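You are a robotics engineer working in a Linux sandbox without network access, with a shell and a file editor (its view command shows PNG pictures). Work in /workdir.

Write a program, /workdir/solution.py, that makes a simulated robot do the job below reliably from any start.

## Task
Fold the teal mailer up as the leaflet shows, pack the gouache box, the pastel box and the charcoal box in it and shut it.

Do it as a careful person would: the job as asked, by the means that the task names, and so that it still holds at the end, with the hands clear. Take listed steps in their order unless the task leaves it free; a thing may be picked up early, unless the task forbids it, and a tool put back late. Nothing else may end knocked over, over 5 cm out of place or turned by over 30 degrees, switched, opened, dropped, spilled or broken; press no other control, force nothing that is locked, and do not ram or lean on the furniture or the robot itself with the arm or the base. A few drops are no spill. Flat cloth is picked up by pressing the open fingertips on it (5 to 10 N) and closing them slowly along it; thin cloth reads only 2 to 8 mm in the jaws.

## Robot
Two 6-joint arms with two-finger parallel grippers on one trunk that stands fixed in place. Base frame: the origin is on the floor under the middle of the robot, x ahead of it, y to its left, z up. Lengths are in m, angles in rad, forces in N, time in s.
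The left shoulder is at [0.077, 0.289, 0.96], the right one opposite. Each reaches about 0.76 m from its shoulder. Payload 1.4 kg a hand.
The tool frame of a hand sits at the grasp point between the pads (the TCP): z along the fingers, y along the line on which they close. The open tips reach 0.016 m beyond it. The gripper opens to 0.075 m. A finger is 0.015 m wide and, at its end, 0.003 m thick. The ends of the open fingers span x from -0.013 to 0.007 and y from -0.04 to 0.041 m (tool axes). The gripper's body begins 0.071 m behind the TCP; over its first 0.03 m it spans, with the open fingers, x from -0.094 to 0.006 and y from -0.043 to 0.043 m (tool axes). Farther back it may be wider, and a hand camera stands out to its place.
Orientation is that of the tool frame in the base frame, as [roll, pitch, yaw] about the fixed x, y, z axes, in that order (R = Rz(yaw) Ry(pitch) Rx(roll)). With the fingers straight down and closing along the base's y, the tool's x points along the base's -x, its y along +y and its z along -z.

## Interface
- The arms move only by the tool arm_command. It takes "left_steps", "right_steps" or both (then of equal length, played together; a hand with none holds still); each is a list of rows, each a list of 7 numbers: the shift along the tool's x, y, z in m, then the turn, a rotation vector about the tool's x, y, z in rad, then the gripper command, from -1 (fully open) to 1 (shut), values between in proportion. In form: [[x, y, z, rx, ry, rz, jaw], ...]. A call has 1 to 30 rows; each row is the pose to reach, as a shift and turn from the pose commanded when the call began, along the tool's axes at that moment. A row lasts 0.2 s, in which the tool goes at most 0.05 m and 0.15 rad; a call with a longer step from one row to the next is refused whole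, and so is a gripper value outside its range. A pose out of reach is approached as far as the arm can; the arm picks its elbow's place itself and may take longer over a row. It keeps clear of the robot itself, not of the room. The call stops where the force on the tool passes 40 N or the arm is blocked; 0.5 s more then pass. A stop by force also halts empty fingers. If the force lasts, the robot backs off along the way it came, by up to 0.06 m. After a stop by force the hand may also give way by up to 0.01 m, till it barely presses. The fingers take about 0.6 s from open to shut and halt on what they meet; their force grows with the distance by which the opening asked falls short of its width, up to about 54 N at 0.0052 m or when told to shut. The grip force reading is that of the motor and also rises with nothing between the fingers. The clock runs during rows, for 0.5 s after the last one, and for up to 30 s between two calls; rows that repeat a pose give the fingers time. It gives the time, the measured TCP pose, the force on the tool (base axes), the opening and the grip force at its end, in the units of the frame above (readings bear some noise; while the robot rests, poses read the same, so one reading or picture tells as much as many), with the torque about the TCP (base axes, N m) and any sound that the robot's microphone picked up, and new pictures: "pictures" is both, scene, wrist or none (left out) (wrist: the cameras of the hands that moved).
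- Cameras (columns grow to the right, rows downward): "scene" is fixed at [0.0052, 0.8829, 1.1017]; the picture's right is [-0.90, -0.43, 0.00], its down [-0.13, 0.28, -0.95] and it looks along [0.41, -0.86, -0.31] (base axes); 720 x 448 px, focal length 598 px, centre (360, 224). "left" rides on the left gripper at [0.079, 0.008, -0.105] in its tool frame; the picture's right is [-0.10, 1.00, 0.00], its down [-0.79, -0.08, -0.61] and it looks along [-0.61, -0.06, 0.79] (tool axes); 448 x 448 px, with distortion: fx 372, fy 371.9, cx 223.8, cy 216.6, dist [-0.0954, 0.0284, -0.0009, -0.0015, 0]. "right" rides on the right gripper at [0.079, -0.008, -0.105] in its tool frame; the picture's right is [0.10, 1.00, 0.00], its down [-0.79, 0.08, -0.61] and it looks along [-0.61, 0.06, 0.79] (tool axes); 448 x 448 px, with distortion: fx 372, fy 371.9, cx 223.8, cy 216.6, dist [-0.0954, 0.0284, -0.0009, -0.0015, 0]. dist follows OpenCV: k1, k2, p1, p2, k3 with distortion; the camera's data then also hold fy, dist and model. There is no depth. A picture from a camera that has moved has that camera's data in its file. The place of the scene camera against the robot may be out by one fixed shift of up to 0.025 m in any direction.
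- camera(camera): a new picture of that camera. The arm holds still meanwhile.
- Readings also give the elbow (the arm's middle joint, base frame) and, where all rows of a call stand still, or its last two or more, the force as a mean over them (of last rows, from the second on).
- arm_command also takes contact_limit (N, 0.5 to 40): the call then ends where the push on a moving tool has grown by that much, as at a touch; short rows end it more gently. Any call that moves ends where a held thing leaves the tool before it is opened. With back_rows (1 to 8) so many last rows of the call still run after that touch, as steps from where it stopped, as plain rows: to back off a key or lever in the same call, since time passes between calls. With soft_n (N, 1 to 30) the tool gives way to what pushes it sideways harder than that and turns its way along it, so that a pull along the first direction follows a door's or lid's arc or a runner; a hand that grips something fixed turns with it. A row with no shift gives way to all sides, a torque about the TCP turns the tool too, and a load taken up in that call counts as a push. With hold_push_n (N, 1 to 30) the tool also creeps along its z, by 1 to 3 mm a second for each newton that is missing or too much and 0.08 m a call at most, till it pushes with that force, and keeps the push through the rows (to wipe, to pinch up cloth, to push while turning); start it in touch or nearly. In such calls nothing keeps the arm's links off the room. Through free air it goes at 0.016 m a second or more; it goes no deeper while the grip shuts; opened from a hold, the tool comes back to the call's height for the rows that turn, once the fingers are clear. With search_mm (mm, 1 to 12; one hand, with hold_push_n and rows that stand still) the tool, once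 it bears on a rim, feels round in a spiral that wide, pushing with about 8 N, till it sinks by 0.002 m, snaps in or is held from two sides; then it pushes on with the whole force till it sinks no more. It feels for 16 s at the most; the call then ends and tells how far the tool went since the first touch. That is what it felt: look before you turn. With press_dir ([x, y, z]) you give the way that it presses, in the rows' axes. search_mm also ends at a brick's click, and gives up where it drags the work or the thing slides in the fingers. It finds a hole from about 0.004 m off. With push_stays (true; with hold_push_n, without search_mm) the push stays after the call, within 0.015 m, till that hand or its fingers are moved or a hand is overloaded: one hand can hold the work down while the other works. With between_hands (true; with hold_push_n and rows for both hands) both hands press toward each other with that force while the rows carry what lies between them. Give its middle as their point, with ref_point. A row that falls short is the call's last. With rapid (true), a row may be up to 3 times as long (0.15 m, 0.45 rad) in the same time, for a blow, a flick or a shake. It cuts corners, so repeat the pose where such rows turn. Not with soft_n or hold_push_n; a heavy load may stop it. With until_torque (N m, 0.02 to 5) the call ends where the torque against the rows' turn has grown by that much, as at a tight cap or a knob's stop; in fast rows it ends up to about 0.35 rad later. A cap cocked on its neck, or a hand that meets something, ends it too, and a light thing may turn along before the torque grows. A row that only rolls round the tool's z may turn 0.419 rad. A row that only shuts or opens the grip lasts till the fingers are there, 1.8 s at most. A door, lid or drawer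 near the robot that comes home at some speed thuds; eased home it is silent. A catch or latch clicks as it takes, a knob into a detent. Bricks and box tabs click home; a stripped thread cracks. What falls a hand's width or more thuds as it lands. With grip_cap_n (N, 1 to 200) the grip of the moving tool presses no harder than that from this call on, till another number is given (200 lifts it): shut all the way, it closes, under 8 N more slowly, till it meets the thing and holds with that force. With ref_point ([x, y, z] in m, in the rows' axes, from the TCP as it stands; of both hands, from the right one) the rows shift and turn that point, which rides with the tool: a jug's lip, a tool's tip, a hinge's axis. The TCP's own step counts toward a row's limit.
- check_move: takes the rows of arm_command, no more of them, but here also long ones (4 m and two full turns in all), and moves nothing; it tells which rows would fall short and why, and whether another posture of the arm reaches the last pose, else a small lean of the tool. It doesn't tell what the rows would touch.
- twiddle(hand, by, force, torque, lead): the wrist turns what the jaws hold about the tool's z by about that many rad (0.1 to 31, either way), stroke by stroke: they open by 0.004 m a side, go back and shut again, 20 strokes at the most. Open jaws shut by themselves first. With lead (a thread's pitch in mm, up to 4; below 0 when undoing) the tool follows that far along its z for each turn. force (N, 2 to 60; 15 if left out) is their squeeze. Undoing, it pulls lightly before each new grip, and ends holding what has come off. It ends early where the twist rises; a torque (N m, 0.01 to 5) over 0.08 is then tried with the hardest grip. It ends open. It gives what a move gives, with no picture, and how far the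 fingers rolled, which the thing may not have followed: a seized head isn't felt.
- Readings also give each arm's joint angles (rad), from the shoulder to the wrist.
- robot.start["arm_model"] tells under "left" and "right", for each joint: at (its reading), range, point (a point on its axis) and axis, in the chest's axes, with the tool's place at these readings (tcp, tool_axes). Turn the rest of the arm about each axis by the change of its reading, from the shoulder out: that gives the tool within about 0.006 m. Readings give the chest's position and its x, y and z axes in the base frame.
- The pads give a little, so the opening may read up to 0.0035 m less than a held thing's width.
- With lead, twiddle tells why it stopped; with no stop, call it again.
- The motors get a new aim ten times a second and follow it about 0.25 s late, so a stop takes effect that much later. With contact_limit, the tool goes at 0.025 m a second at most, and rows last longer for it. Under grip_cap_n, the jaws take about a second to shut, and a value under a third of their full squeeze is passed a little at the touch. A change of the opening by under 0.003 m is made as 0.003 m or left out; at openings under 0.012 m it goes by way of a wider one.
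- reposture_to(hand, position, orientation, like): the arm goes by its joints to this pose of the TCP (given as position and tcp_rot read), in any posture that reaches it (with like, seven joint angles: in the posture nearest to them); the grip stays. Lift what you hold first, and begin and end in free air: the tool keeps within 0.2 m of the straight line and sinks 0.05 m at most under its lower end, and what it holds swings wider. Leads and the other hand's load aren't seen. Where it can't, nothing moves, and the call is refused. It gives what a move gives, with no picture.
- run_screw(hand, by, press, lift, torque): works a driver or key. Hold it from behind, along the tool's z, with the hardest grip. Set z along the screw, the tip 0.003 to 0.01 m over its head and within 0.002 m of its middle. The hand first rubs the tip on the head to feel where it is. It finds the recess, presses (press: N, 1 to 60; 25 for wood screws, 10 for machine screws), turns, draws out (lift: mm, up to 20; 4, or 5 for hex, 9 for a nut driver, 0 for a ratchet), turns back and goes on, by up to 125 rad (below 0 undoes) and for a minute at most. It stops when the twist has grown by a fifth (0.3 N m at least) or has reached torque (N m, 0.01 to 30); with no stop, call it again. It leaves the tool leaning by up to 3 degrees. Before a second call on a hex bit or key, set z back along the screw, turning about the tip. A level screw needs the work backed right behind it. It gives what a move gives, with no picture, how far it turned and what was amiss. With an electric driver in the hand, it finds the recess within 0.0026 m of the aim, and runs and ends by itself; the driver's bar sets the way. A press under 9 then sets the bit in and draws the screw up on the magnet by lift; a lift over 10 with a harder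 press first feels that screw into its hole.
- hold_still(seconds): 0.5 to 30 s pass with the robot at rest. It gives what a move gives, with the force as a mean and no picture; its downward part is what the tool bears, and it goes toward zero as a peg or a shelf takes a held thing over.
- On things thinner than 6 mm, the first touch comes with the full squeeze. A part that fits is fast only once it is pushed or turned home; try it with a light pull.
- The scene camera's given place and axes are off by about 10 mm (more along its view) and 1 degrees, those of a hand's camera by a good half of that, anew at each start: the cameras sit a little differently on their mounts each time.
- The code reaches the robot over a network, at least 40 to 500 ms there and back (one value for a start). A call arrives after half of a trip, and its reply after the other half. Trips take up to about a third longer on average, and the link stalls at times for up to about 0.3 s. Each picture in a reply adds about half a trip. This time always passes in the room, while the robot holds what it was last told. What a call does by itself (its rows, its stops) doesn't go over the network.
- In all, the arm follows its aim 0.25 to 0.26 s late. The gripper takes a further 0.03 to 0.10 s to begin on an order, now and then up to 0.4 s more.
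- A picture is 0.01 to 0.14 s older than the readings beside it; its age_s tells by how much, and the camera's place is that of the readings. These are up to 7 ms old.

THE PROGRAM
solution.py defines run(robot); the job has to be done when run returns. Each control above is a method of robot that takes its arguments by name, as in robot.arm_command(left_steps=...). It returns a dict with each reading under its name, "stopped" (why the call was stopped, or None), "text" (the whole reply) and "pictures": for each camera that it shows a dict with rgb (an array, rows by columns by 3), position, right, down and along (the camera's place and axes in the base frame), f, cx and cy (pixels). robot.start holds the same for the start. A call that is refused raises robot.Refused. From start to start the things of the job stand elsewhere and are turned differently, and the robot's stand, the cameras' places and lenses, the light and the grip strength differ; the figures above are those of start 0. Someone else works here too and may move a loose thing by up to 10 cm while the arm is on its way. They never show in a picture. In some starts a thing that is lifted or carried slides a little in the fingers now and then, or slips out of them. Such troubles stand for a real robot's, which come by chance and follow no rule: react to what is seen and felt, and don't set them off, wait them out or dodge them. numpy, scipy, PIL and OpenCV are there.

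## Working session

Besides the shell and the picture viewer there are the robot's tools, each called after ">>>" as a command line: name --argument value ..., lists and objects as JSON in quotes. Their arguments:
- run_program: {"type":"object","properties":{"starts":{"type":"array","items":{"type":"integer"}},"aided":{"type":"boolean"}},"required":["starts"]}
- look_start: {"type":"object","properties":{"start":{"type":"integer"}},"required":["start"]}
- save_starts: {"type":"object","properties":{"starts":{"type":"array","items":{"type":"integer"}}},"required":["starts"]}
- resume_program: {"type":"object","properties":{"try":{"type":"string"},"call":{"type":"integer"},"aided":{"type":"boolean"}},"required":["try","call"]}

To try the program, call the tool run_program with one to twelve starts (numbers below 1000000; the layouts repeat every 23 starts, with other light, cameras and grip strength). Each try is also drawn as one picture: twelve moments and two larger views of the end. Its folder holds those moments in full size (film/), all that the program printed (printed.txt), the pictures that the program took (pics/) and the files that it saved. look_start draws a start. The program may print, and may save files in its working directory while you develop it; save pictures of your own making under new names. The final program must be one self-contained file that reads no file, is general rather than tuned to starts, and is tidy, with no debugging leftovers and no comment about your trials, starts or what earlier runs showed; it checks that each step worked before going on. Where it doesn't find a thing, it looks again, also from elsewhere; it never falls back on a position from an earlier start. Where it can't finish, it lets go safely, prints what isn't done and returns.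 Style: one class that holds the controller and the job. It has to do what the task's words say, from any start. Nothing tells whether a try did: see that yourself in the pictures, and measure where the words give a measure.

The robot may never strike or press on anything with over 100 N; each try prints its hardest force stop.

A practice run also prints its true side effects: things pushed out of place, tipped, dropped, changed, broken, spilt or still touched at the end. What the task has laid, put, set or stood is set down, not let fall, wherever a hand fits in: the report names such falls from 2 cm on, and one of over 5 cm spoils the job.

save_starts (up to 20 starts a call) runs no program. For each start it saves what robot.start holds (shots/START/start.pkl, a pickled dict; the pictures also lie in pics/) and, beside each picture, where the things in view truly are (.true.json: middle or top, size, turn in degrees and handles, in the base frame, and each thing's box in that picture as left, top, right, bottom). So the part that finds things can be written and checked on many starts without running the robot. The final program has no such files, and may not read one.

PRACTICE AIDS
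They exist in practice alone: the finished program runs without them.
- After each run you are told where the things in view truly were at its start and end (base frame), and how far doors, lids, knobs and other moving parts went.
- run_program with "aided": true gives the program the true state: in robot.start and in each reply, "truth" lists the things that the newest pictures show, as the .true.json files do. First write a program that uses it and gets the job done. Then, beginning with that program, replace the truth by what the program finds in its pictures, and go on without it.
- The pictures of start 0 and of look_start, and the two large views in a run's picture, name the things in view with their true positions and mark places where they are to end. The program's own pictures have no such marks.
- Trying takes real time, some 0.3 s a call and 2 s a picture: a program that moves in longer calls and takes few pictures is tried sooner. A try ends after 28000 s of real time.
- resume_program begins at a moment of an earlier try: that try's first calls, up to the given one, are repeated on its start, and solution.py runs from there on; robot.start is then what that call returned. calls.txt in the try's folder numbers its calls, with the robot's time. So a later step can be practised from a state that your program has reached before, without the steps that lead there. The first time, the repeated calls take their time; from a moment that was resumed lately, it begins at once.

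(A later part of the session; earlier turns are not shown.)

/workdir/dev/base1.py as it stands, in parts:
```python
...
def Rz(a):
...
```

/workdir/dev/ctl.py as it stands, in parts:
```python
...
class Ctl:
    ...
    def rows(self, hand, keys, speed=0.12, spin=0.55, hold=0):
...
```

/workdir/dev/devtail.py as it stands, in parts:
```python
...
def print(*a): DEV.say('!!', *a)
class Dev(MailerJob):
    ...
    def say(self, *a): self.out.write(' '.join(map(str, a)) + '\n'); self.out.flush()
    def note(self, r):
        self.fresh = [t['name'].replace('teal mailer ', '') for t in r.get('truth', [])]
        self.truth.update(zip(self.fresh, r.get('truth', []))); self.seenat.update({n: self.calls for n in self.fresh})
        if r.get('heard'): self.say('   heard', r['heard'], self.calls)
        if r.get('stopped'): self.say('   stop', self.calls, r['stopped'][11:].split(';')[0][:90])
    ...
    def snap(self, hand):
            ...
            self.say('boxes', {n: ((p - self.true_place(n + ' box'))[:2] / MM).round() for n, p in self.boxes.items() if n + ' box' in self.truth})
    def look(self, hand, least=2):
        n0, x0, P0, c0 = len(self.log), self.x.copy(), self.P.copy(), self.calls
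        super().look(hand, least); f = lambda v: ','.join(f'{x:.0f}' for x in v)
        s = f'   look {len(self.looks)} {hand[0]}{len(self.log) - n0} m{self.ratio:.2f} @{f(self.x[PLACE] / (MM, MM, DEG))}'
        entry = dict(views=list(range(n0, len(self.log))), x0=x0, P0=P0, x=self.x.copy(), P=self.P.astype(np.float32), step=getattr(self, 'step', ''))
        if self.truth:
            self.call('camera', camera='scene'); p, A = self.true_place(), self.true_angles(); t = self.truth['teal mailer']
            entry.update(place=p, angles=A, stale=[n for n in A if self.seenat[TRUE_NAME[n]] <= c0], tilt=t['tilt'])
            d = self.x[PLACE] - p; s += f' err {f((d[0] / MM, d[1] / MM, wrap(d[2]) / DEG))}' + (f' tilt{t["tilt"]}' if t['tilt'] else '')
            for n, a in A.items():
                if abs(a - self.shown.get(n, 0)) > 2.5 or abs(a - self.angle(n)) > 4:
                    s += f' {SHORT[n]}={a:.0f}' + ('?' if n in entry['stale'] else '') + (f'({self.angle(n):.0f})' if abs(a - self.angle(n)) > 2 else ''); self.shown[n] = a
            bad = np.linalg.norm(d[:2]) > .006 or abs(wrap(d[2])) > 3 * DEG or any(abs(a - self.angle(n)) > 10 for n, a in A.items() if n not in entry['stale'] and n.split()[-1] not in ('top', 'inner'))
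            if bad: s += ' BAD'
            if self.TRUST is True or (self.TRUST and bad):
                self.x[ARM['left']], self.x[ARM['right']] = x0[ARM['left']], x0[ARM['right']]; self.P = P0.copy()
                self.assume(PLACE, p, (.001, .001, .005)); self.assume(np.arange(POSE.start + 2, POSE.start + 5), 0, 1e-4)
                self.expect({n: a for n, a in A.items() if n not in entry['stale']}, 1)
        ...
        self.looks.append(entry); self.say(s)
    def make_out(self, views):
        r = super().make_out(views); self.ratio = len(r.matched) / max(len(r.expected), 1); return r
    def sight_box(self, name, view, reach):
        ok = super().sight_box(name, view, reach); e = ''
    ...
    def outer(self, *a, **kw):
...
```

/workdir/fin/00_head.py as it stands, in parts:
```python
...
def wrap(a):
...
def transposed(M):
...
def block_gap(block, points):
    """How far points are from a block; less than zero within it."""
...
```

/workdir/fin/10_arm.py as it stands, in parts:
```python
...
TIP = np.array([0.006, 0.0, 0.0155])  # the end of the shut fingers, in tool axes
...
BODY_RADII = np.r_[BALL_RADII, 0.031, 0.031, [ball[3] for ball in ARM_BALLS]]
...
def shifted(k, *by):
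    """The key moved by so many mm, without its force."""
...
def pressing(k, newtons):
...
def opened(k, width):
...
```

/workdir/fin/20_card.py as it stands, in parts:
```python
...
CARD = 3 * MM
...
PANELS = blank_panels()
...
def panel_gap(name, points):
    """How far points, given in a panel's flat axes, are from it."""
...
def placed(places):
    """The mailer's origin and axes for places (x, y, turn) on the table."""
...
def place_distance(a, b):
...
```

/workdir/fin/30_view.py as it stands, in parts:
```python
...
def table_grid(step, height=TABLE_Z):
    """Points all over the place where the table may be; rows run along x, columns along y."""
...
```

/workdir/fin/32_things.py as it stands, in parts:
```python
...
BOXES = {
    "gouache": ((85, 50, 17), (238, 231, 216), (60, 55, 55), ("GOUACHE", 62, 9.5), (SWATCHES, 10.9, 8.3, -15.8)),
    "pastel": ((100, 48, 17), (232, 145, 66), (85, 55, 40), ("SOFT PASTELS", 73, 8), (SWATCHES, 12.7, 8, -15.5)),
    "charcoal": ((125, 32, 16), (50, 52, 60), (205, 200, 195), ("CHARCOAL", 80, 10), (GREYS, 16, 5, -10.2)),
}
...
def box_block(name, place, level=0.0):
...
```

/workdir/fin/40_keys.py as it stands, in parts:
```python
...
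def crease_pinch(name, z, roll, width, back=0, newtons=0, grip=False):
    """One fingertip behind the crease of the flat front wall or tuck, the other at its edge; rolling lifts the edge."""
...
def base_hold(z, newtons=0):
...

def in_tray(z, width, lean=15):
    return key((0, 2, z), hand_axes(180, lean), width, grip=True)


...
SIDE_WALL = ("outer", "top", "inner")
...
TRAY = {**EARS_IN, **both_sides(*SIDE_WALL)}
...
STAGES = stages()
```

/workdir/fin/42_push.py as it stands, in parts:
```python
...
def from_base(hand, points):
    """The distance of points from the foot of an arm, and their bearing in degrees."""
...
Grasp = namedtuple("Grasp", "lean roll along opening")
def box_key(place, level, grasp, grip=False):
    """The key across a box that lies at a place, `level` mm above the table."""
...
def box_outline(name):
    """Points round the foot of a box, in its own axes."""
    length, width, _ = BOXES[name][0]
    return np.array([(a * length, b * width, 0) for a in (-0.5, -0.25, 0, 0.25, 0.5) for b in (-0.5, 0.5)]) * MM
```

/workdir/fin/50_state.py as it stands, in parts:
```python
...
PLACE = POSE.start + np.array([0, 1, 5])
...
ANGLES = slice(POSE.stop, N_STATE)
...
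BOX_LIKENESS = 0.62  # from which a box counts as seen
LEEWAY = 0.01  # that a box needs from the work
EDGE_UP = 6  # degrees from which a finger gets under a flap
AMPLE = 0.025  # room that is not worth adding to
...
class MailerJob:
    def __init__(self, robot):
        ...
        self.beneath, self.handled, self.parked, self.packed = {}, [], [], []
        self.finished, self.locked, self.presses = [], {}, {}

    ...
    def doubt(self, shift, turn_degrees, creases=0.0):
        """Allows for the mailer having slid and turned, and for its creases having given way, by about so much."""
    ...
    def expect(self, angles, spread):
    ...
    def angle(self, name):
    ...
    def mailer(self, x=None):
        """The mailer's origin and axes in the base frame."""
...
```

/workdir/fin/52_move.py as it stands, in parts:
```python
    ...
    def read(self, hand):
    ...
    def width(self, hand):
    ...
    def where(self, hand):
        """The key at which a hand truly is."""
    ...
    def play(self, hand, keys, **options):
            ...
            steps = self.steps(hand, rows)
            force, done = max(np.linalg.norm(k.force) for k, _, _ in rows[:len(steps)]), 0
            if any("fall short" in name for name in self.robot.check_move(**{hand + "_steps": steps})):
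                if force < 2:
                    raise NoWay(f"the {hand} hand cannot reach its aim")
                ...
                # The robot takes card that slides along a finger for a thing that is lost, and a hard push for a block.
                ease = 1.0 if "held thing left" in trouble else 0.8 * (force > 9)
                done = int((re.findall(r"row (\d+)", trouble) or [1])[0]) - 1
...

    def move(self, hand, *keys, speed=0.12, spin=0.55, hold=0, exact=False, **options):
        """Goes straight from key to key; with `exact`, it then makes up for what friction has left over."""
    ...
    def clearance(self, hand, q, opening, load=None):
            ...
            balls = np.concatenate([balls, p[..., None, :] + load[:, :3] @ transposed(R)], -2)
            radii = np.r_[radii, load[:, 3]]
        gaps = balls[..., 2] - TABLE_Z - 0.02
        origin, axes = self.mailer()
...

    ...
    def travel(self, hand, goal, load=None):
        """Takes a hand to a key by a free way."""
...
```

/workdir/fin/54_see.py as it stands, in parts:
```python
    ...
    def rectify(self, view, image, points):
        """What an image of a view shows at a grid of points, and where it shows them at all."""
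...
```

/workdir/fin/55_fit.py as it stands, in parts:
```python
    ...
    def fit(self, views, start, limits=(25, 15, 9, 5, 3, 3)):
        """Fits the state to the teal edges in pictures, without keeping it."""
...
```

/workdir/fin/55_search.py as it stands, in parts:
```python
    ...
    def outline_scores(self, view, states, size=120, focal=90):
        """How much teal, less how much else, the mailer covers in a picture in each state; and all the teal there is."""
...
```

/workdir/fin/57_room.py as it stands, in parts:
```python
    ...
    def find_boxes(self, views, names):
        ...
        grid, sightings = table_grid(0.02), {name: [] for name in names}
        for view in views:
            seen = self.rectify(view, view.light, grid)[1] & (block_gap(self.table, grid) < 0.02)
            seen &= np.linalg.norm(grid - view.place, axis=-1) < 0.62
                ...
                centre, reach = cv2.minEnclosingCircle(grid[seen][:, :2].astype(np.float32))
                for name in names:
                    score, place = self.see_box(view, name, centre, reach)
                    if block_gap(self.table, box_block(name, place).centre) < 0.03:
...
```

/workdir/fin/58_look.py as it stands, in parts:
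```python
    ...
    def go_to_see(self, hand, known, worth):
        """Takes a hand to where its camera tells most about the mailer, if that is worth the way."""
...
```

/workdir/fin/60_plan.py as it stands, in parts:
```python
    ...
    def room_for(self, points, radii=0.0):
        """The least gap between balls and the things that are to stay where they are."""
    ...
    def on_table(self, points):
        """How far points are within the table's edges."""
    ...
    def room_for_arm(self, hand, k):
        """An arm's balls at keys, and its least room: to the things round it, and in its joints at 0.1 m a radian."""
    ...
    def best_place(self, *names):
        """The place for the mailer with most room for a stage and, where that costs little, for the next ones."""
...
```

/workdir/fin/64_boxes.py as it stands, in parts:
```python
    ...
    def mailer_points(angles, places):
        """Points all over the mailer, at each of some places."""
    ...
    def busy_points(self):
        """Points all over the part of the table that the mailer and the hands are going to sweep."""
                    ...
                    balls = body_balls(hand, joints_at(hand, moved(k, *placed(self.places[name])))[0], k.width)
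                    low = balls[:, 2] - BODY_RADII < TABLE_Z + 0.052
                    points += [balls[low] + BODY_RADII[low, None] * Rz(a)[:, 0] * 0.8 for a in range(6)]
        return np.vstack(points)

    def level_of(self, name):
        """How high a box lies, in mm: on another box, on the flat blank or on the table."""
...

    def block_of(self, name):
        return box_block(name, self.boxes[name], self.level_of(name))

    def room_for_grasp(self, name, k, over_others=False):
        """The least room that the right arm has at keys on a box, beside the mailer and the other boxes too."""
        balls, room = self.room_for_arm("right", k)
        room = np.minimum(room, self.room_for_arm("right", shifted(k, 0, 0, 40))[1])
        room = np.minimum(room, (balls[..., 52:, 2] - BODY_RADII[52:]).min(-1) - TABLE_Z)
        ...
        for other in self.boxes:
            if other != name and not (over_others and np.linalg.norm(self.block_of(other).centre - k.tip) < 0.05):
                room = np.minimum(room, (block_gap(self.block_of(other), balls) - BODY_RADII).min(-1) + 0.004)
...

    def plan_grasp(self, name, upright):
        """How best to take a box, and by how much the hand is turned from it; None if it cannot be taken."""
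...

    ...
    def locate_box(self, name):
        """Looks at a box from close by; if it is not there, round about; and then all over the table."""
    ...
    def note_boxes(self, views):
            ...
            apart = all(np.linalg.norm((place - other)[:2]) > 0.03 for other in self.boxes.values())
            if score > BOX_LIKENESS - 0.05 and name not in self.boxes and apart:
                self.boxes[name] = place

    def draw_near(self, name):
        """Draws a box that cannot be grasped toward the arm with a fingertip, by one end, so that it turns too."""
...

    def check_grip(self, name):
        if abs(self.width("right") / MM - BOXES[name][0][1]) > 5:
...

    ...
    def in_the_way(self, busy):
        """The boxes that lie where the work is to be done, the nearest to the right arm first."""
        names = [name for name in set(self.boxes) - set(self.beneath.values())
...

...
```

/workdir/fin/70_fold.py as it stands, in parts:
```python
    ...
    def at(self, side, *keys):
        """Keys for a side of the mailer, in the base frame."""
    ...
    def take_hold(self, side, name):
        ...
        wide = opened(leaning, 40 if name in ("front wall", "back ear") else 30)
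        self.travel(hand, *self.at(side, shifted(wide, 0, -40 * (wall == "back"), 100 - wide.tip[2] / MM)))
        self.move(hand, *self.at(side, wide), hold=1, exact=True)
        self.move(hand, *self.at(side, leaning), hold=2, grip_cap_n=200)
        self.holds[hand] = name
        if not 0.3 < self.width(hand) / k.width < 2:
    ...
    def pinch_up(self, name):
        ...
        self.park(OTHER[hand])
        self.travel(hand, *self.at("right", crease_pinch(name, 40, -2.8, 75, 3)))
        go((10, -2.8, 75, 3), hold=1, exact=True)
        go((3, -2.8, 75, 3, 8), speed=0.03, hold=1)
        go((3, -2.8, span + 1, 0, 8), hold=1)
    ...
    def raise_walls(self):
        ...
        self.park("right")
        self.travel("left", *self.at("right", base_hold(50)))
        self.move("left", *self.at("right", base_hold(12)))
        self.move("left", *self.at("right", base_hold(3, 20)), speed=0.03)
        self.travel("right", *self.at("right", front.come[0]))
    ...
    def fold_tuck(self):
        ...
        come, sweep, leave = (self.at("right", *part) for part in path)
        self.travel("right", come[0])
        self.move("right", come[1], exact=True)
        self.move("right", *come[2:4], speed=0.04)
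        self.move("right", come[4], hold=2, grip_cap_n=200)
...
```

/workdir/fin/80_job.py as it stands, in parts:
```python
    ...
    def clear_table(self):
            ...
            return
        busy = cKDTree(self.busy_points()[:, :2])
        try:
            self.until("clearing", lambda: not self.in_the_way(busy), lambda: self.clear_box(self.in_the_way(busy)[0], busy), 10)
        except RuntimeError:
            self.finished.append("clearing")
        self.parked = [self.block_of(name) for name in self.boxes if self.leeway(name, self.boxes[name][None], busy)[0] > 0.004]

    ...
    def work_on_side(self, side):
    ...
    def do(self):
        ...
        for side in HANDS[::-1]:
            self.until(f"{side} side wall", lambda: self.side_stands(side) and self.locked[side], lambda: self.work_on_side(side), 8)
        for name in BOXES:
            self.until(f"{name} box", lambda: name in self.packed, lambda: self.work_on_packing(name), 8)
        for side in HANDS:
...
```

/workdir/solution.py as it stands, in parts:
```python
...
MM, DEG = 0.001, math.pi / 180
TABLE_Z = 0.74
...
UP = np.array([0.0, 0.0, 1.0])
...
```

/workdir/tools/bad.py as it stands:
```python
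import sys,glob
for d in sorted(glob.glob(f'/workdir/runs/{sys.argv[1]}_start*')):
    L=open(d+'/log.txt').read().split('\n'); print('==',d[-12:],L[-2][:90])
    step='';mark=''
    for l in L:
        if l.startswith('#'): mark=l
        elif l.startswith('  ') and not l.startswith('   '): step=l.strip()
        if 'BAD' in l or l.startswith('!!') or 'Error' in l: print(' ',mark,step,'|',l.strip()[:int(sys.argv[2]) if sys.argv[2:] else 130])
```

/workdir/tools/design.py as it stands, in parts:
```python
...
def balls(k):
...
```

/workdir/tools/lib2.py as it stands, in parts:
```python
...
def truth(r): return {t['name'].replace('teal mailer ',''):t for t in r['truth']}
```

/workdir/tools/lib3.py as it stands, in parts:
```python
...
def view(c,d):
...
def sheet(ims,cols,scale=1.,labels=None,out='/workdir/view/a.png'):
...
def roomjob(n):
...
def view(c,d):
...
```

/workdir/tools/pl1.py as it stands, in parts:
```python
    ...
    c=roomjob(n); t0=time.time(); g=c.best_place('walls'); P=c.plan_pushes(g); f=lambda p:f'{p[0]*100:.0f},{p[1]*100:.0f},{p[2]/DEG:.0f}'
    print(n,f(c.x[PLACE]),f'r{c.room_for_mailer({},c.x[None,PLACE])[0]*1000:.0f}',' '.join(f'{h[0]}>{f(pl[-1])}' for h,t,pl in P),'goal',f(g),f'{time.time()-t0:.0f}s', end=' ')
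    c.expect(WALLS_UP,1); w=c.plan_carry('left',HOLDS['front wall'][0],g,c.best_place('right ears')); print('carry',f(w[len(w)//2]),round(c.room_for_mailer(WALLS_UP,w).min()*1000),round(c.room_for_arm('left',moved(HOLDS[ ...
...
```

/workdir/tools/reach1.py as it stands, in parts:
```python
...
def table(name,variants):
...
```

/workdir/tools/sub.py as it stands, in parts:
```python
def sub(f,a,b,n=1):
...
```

```bash
cd /workdir && cat > /tmp/e.py <<'EOF'
exec(open('tools/sub.py').read())
def between(f,a,b,new):
    s=open(f).read(); i=s.index(a); j=s.index(b,i) if b else len(s); open(f,'w').write(s[:i]+new+s[j:])
F='fin/64_boxes.py'
sub(F,'''                    low = balls[:, 2] - BODY_RADII < TABLE_Z + 0.052
                    points += [balls[low] + BODY_RADII[low, None] * Rz(a)[:, 0] * 0.8 for a in range(6)]''','''                    low = balls[:, 2] - BODY_RADII < TABLE_Z + 0.08
                    points += [balls[low] + BODY_RADII[low, None] * (Rz(a)[:, 0] - UP) * 0.8 for a in range(6)]''')
between(F,'    def level_of','    def block_of','''    def in_tray(self, name):
        """Whether a box lies between the mailer's walls."""
        (origin, axes), (middle, box_axes) = self.mailer(), placed(self.boxes[name])
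        outline = (middle + box_outline(name) @ box_axes.T - origin) @ axes
        return self.angle("left outer") > 45 and (np.abs(outline[:, :2]) < (0.097, 0.064)).all()

    def level_of(self, name):
        """How high a box lies, in mm: on another box, in the mailer, on the flat blank or on the table."""
        if name in self.beneath:
            return self.level_of(self.beneath[name]) + BOXES[self.beneath[name]][0][2]
        if self.in_tray(name):
            return self.fill()
        origin, axes = self.mailer()
        gap = min(panel_gap(panel, (placed(self.boxes[name])[0] - origin) @ axes) for panel in PANELS)
        return CARD / MM * (gap < 0.01 and self.angle("front") < 45)

    def fill(self):
        return CARD / MM + sum(BOXES[name][0][2] for name in self.packed)

''')
sub(F,'shifted(k, 0, 0, 40))[1])','shifted(k, 0, 0, HOVER))[1])')
between(F,'    def plan_grasp','    def sight_box','''    def plan_grasps(self, name, upright):
        """The best way to take a box for each lean of the hand: its merit, the grasp, and the hand's turn from the box."""
        (length, width, _), ways = BOXES[name][0], []
        for lean in (15, 5, 25) if upright else (15, 0, 27, 37, 47):
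            options = []
            for roll, along in [(0, 0)] if upright else [(r, a * length) for r in (0, -12, 12) for a in (0, -0.25, 0.25)]:
                for grasp in (Grasp(lean, roll, along, 75), Grasp(lean, roll, along, width + 16)):
                    awkward = abs(lean - 15) / 10 + abs(roll) / 4 + abs(along) / 12 + (grasp.opening < 75) * 3
                    for flip in (0, math.pi):
                        k = box_key(self.boxes[name] + flip * UP, self.level_of(name), grasp)
                        room = self.room_for_grasp(name, k, name in self.beneath) / MM
                        if room > 5:
                            options.append((min(room, 18) - awkward, grasp, flip))
            ways += sorted(options)[-1:]
        return ways

    def free_places(self, name):
        """Where a box could lie: sets of places, each with its level and the box beneath it or None."""
        grid, others = table_grid(0.015).reshape(-1, 3), [other for other in self.boxes if other != name]
        distance, bearing = from_base("right", grid)
        near = (self.on_table(grid) > 0.03) & (self.room_for(grid[:, None]) > 0.03) & (distance < 0.68)
        places = np.vstack([np.c_[grid[near, :2], (bearing[near] + twist) * DEG] for twist in range(-90, 91, 22)])
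        origins, axes = placed(places)
        outlines = origins[:, None] + box_outline(name) @ transposed(axes)
        room = np.minimum(self.on_table(outlines).min(1), self.room_for(outlines))
        room = np.minimum(room, leeway(name, places, swept(self.mailer_points(self.x[ANGLES], self.x[None, PLACE]))) - 0.012)
        for other in others:
            room = np.minimum(room, block_gap(self.block_of(other), outlines + 0.008 * UP).min(1) - 0.012)
        return [(places[room > 0.007], 0, None)] + [
            (self.boxes[other] + np.outer((0, math.pi), UP), self.level_of(other) + BOXES[other][0][2], other)
            for other in others if other not in self.beneath.values()]

    def plan_parking(self, name, busy, need):
        """How best to put a box out of the way: grasp, turn, key, place and the box beneath; `need` values a handy place."""
        ways, options = self.plan_grasps(name, False), []
        for places, level, other in self.free_places(name):
            clear = leeway(name, places, busy, level)
            if other:
                clear = np.minimum(clear, leeway(other, self.boxes[other][None], busy, self.level_of(other)))
            places, clear = places[clear > LEEWAY], clear[clear > LEEWAY]
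            if len(places):
                handy = self.room_for_grasp(name, box_key(places, level, Grasp(22, 0, 0, BOXES[name][0][1] + 16)), other) > 0.008
                score = (np.minimum(clear, 0.025) + 0.15 * clear - 0.005 * place_distance(places, self.boxes[name])) / MM
                for merit, grasp, flip in ways:
                    room = self.room_for_grasp(name, box_key(places, level, grasp), other) / MM
                    scores = np.where(room > 7, score + np.minimum(room, 18) + need * handy + merit / 2 - 12 * bool(other), -99)
                    place = places[scores.argmax()]
                    options.append((scores.max(), grasp, flip, box_key(place, level, grasp, True), place, other))
        best = max(options, key=lambda option: option[0], default=(-99,))
        return best[1:] if best[0] > -99 else None

''')
sub(F,'''not (over_others and np.linalg.norm(self.block_of(other).centre - k.tip) < 0.05):''','''not (over_others and np.linalg.norm((self.block_of(other).centre - k.tip)[..., :2], axis=-1).max() < 0.04):''')
sub(F,'score > BOX_LIKENESS - 0.05 and','score > BOX_LIKENESS and')
between(F,'    def check_grip',None,'''    def has_box(self, name):
        return abs(self.width("right") / MM - BOXES[name][0][1]) < 5

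    def pick_up(self, name, grasp, flip):
        """Checks from above that a box still lies there, and closes the fingers on it; gives the key of that."""
        before, level = self.boxes[name], self.level_of(name)
        above = shifted(box_key(before + flip * UP, level, grasp), 0, 0, HOVER)
        back = shifted(above, *(25 * above.R[:, 0] + 15 * UP))
        self.travel("right", back if self.room_for_arm("right", back)[1] > 0.008 else above)
        if self.sight_box(name, self.snap("right"), 0.11) and np.linalg.norm((before - self.boxes[name])[:2]) > 0.02:
            raise RuntimeError(f"the {name} box has been moved")
        if abs(wrap(2 * (self.boxes[name] - before)[2])) > 0.4:
            raise RuntimeError(f"the {name} box has been turned")
        flip += math.pi * (abs(wrap((self.boxes[name] - before)[2])) > 2)
        k = box_key(self.boxes[name] + flip * UP, level, grasp)
        self.move("right", shifted(k, 0, 0, 22), exact=True)
        self.move("right", k, speed=0.05)
        self.move("right", k._replace(grip=True), hold=9, grip_cap_n=25)
        if not self.has_box(name):
            raise RuntimeError(f"the {name} box is not in the fingers")
        return k._replace(grip=True)

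    def set_down(self, name, k, hover):
        """Lowers a held box to a key, and lets go when it rests at the right height."""
        self.move("right", shifted(k, 0, 0, 10), speed=0.08, exact=True)
        self.move("right", pressing(shifted(k, 0, 0, -1), 3), speed=0.03, hold=1)
        if not self.has_box(name) or self.where("right").tip[2] > k.tip[2] + 0.012:
            self.move("right", shifted(k, 0, 0, hover))
            raise RuntimeError(f"the {name} box does not come to rest")
        wide = opened(k, BOXES[name][0][1] + 10)
        self.move("right", wide, hold=2, grip_cap_n=200)
        self.move("right", shifted(wide, 0, 0, hover))

    def move_box(self, name, grasp, flip, goal, hover):
        """Takes a box and sets it down at a key; if that fails, it goes back to where it was."""
        k = self.pick_up(name, grasp, flip)
        load = (self.block_of(name).centre + 0.8 * box_outline(name) @ Rz(self.boxes[name][2]).T - k.tip) @ k.R + TIP
        load, place, beneath = np.c_[load, np.full(len(load), 0.012)], self.boxes.pop(name), self.beneath.pop(name, None)
        try:
            self.move("right", shifted(k, 0, 0, HOVER), speed=0.08)
            self.travel("right", shifted(goal, 0, 0, hover), load)
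            if hover > HOVER:
                self.glance("right")
            self.set_down(name, goal, hover)
        except RuntimeError:
            if self.has_box(name):
                self.travel("right", shifted(k, 0, 0, HOVER), load)
                self.set_down(name, k, HOVER)
                self.beneath.update({name: beneath} if beneath else {})
            self.boxes[name] = np.r_[self.where("right").tip[:2], place[2]]
            raise

    def put_aside(self, name, busy, need):
        plan = self.plan_parking(name, busy, need)
        if plan is None:
            return self.draw_near(name)
        grasp, flip, goal, place, other = plan
        self.move_box(name, grasp, flip, goal, HOVER)
        self.boxes[name] = place
        if other:
            self.beneath[name] = other

    def leeway_of(self, name, busy):
        return leeway(name, self.boxes[name][None], busy, self.level_of(name))[0]

    def in_the_way(self, busy):
        """The boxes that lie where the work is to be done, the nearest to the right arm first."""
        names = [name for name in self.boxes if name not in self.beneath.values() and self.handled.count(name) < 4
                 and self.leeway_of(name, busy) < LEEWAY * (0.5 if name in self.handled else 2)]
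        return sorted(names, key=lambda name: (self.handled.count(name), -from_base("right", self.boxes[name])[0]))

    def clear_box(self, name, busy):
        self.handled.append(name)
        self.locate_box(name)
        if name in self.in_the_way(busy):
            self.put_aside(name, busy, 8)
            self.locate_box(name)

    def pack(self, name):
        """Puts a box into the mailer, or else does what has to be done before that."""
        busy, due = swept(self.mailer_points(self.x[ANGLES], self.x[None, PLACE])), name
        while name in self.beneath.values():
            name = next(upper for upper, lower in self.beneath.items() if lower == name)
        self.locate_box(name)
        if name == due and self.in_tray(name):
            del self.boxes[name]
        else:
            ways = self.plan_grasps(name, True) if name == due else []
            if not ways:
                return self.put_aside(name, busy, 40)
            _, grasp, flip = max(ways)
            goal, = self.at("right", in_tray(self.fill() + 5, grasp.opening, grasp.lean))
            self.move_box(name, grasp, flip, goal, 100 - self.fill())
        self.packed.append(name)

''')
sub(F,'the nearest to the right arm first','the farthest from the right arm first')
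sub(F,'self.in_tray(','self.is_inside(',0); sub(F,'def in_tray(','def is_inside(')
sub('fin/42_push.py','''for b in (-0.5, 0.5)]) * MM
''','''for b in (-0.5, 0.5)]) * MM


def swept(points):
    """Search trees of points, for boxes that lie one, two and three high; what passes over them is farther off."""
    return [cKDTree(np.c_[points[:, :2], np.maximum(points[:, 2] - TABLE_Z - top, 0)]) for top in (0.027, 0.044, 0.061)]


def leeway(name, places, busy, level=0):
    """How far a box at each of some places is from the points that will be swept."""
    origins, axes = placed(places)
    outlines = (origins[:, None] + box_outline(name) @ transposed(axes)) * (1, 1, 0)
    return np.minimum(busy[min(round(level / 17), 2)].query(outlines)[0].min(1), 0.06)
''')
sub('fin/50_state.py','EDGE_UP =','HOVER = 45  # mm over a box\'s place at which it is carried\nEDGE_UP =')
sub('fin/50_state.py','self.finished, self.locked, self.presses = [], {}, {}','self.finished, self.locked, self.presses, self.fixed = [], {}, {}, {}')
J='fin/80_job.py'
sub(J,'busy = cKDTree(self.busy_points()[:, :2])','busy = swept(self.busy_points())')
sub(J,'self.leeway(name, self.boxes[name][None], busy)[0] > 0.004]','self.leeway_of(name, busy) > 0.004]')
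sub(J,'busy), 10)','busy), 12)')
sub(J,'''lambda: self.work_on_side(side), 8)
''','''lambda: self.work_on_side(side), 8)
            self.fixed.update({f"{side} {name}": 90 for name in (*SIDE_WALL, "front ear", "back ear")})
''')
sub('fin/57_room.py','''        for view in views:
            seen = self.rectify(view, view.light, grid)[1] & (block_gap(self.table, grid) < 0.02)''','''        for view in sorted(views, key=lambda view: view.place[1]):
            seen = self.rectify(view, view.light, grid)[1] & (block_gap(self.table, grid) < 0.02)''')
sub('fin/57_room.py','''                for name in names:
                    score''','''                for name in (name for name in names if all(score < 0.78 for score, _ in sightings[name])):
                    score''')
sub('fin/52_move.py','''            force, done = max(np.linalg.norm(k.force) for k, _, _ in rows[:len(steps)]), 0
''','''            force, done = max(np.linalg.norm(k.force) for k, _, _ in rows[:len(steps)]), 0
            laden = self.aim[hand].grip and self.width(hand) > 0.02
''')
sub('fin/52_move.py','ease = 1.0 if "held thing left" in trouble else','ease = float(not laden) if "held thing left" in trouble else')
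sub('fin/52_move.py','''            radii = np.r_[radii, load[:, 3]]
''','''            radii, gap = np.r_[radii, load[:, 3]], np.minimum(gap, self.on_table(p))
''')
between('fin/58_look.py','    def look(',None,'''    def evidence(self, views, found):
        """The share of the expected edges that a fit has found, and the share of the teal that its outline covers."""
        inside, teal = np.sum([np.hstack(self.outline_scores(view, found.x[None])) for view in views], 0)
        return len(found.matched) / max(len(found.expected), 60), inside / max(teal, 200)

    def look(self, hand, least=2):
        """Finds the mailer's place and creases anew with a free hand; where they don't fit, it searches more widely."""
        for attempt in range(3):
            self.expect(self.fixed, 2)
            views, known = [], self
            while len(views) < 5 and self.go_to_see(hand, known, 0 if len(views) < least + attempt else (6 * MM) ** 2):
                views.append(self.snap(hand))
                known = self.make_out(views)
            edges, cover = self.evidence(views, known) if views else (0, 0)
            if edges > 0.2 and edges + cover > 1 - 0.1 * attempt:
                self.x, self.P = known.x, known.P
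                return
            self.doubt(0.05, 15, 4 + 8 * attempt)
        raise RuntimeError("the mailer is not to be made out")

    def glance(self, hand):
        """Checks, from where a hand hovers, that nobody has moved the mailer."""
        views = [self.snap(hand)]
        found = self.fit(views, self.x, (15, 9, 5, 3))
        edges, cover = self.evidence(views, found)
        if len(found.expected) > 25 and edges < 0.15 and cover < 0.7:
            self.doubt(0.04, 10)
            raise RuntimeError("the mailer has been moved")

''')
F='fin/70_fold.py'
sub(F,'''100 - wide.tip[2] / MM)))
''','''100 - wide.tip[2] / MM)))
        if not self.holds:
            self.glance(hand)
''')
sub(F,'''crease_pinch(name, 40, -2.8, 75, 3)))
''','''crease_pinch(name, 40, -2.8, 75, 3)))
        self.glance(hand)
''')
sub(F,'''base_hold(50)))
        self.move("left", *self.at("right", base_hold(12)))''','''base_hold(50)))
        self.glance("left")
        self.move("left", *self.at("right", base_hold(12)))''')
sub(F,'''        self.travel("right", come[0])
        self.move("right", come[1], speed=0.05)''','''        self.travel("right", come[0])
        self.glance("right")
        self.move("right", come[1], speed=0.05)''')
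D='dev/devtail.py'
sub(D,'''    def make_out(self, views):
        r = super().make_out(views); self.ratio = len(r.matched) / max(len(r.expected), 1); return r
''','''    def evidence(self, views, found):
        r = super().evidence(views, found); self.ratio, self.cover, self.nexp = *r, len(found.expected); return r
    def glance(self, hand):
        try: super().glance(hand)
        finally: self.say(f'   glance #{len(self.log) - 1} n{self.nexp} m{self.ratio:.2f} c{self.cover:.2f}')
''')
sub(D,'m{self.ratio:.2f} @','m{self.ratio:.2f} c{self.cover:.2f} @')
sub(D,'''        self.truth.update(zip(''','''        for n, t in zip(self.fresh, r.get('truth', [])):
            if n in self.truth and n.split()[-1] in ('box', 'mailer') and math.dist(t['centre'], self.truth[n]['centre']) > .02 and n.split()[0] not in getattr(self, 'step', '') and not (n == 'teal mailer' and getattr(self, 'step', '')[:4] in ('push', 'carr')): self.say('   JUMP', n, self.calls, np.round(np.subtract(t['centre'], self.truth[n]['centre']) / MM))
        self.truth.update(zip(''')
sub('tools/bad.py',"if 'BAD' in l","if 'BAD' in l or 'JUMP' in l")
EOF
python3 /tmp/e.py; cat > tools/pl2.py <<'EOF'
import sys; sys.path.insert(0,'tools'); from top2 import *
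ims=[]
for n in map(int,sys.argv[1:]) if sys.argv[1:] else LAY:
    c=roomjob(n); t0=time.time(); c.boxes=dict(c.found); s=''
    c.places={name: c.best_place(*list(STAGES)[n:n + (3 if 0 < n < 8 else 1)]) for n, name in enumerate(STAGES)}
    B=c.busy_points(); busy=swept(B)
    def put(name,busy,need):
        p=c.plan_parking(name,busy,need)
        if not p: c.boxes[name]=c.boxes[name]+(-.03,-.01,.3); return f' {name[:3]} DRAW'
        g,flip,k,place,o=p; c.boxes[name]=place; c.beneath.pop(name,None)
        if o: c.beneath[name]=o
        return f' {name[:3]} {g.lean}>{c.leeway_of(name,busy)*1000:.0f}{(o or "")[:3]} d{from_base("right",place)[0]:.2f}'
    for _ in range(9):
        w=c.in_the_way(busy)
        if not w: break
        c.handled.append(w[0]); s+=put(w[0],busy,8)
    keep=dict(c.boxes); c.boxes={k:box_block(k,p) for k,p in c.boxes.items()}; ims.append(top(c,[c.x[PLACE]],B[B[:,2]<.775][::3])); c.boxes=keep
    c.x[PLACE]=c.places['packing']; c.expect(TRAY,1); busy=swept(c.mailer_points(c.x[ANGLES],c.x[None,PLACE])); s+=' |'
    for due in BOXES:
        for _ in range(5):
            name=due
            while name in c.beneath.values(): name=next(u for u,l in c.beneath.items() if l==name)
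            if name==due and c.plan_grasps(name,True): del c.boxes[name]; c.beneath.pop(name,None); s+=' P'; break
            s+=put(name,busy,40)
    print(n,s,f'{time.time()-t0:.0f}s')
sheet(ims,4,.7,labels=sys.argv[1:] or LAY)
EOF
python3 tools/pl2.py 0 17 > /tmp/o1 & python3 tools/pl2.py 5 10 15 21; wait; cat /tmp/o1
```

```text
5  gou DRAW cha 47>38 d0.68 gou 47>35cha d0.68 | gou 47>60 d0.55 P pas 27>60 d0.49 P cha 47>60 d0.56 P 22s
10  gou DRAW cha 47>35 d0.59 pas 47>18 d0.52 gou 47>18 d0.67 | gou 47>60 d0.56 P pas 47>60 d0.49 P cha 27>60 d0.56 P 23s
15  gou 47>52 d0.61 cha DRAW pas 27>29 d0.53 cha 47>48gou d0.61 | cha 37>60 d0.55 gou 37>60 d0.45 P P P 22s
21  gou 37>24 d0.62 cha DRAW pas 47>11 d0.49 cha DRAW cha DRAW cha DRAW | gou 37>60 d0.55 P pas 47>60 d0.46 P cha 47>60 d0.37 P 33s
0  gou 15>57 d0.46 pas 15>37 d0.46 cha 15>30 d0.22 | P P P 10s
17  gou 15>60 d0.48 cha 15>60 d0.38 pas 15>29 d0.30 | P P P 11s
```

```bash
cd /workdir && sed -i "s/return f' {name\[:3\]} DRAW'/return f' {name[:3]} DRAW{[w[1].lean for w in W]}'/; s/        p=c.plan_parking(name,busy,need)/        p=c.plan_parking(name,busy,need); W=c.plan_grasps(name,False)/; s/if not p: c.boxes\[name\]=c.boxes\[name\]+(-.03,-.01,.3);/if not p: c.boxes[name]=c.boxes[name]+np.array((-.03,-.01,.3))*(not W);/" tools/pl2.py && python3 tools/pl2.py 5 10 15 21
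```

```text
5  gou DRAW[] cha 47>38 d0.68 gou 47>35cha d0.68 | gou 47>60 d0.55 P pas 27>60 d0.49 P cha 47>60 d0.56 P 27s
10  gou DRAW[] cha 47>35 d0.59 pas 47>18 d0.52 gou 47>18 d0.67 | gou 47>60 d0.56 P pas 47>60 d0.49 P cha 27>60 d0.56 P 27s
15  gou 47>52 d0.61 cha DRAW[15, 0, 27, 37, 47] pas 27>29 d0.53 cha 27>14pas d0.53 | gou 37>60 d0.55 P cha 27>60 d0.49 P P 26s
21  gou 37>24 d0.62 cha DRAW[15, 0, 27, 37, 47] pas 47>11 d0.49 cha DRAW[15, 0, 27, 37, 47] cha DRAW[15, 0, 27, 37, 47] cha DRAW[15, 0, 27, 37, 47] | gou 37>60 d0.55 P pas 47>60 d0.46 P cha DRAW[] cha DRAW[] cha DRAW[] cha 47>60 d0.36 P 46s
```

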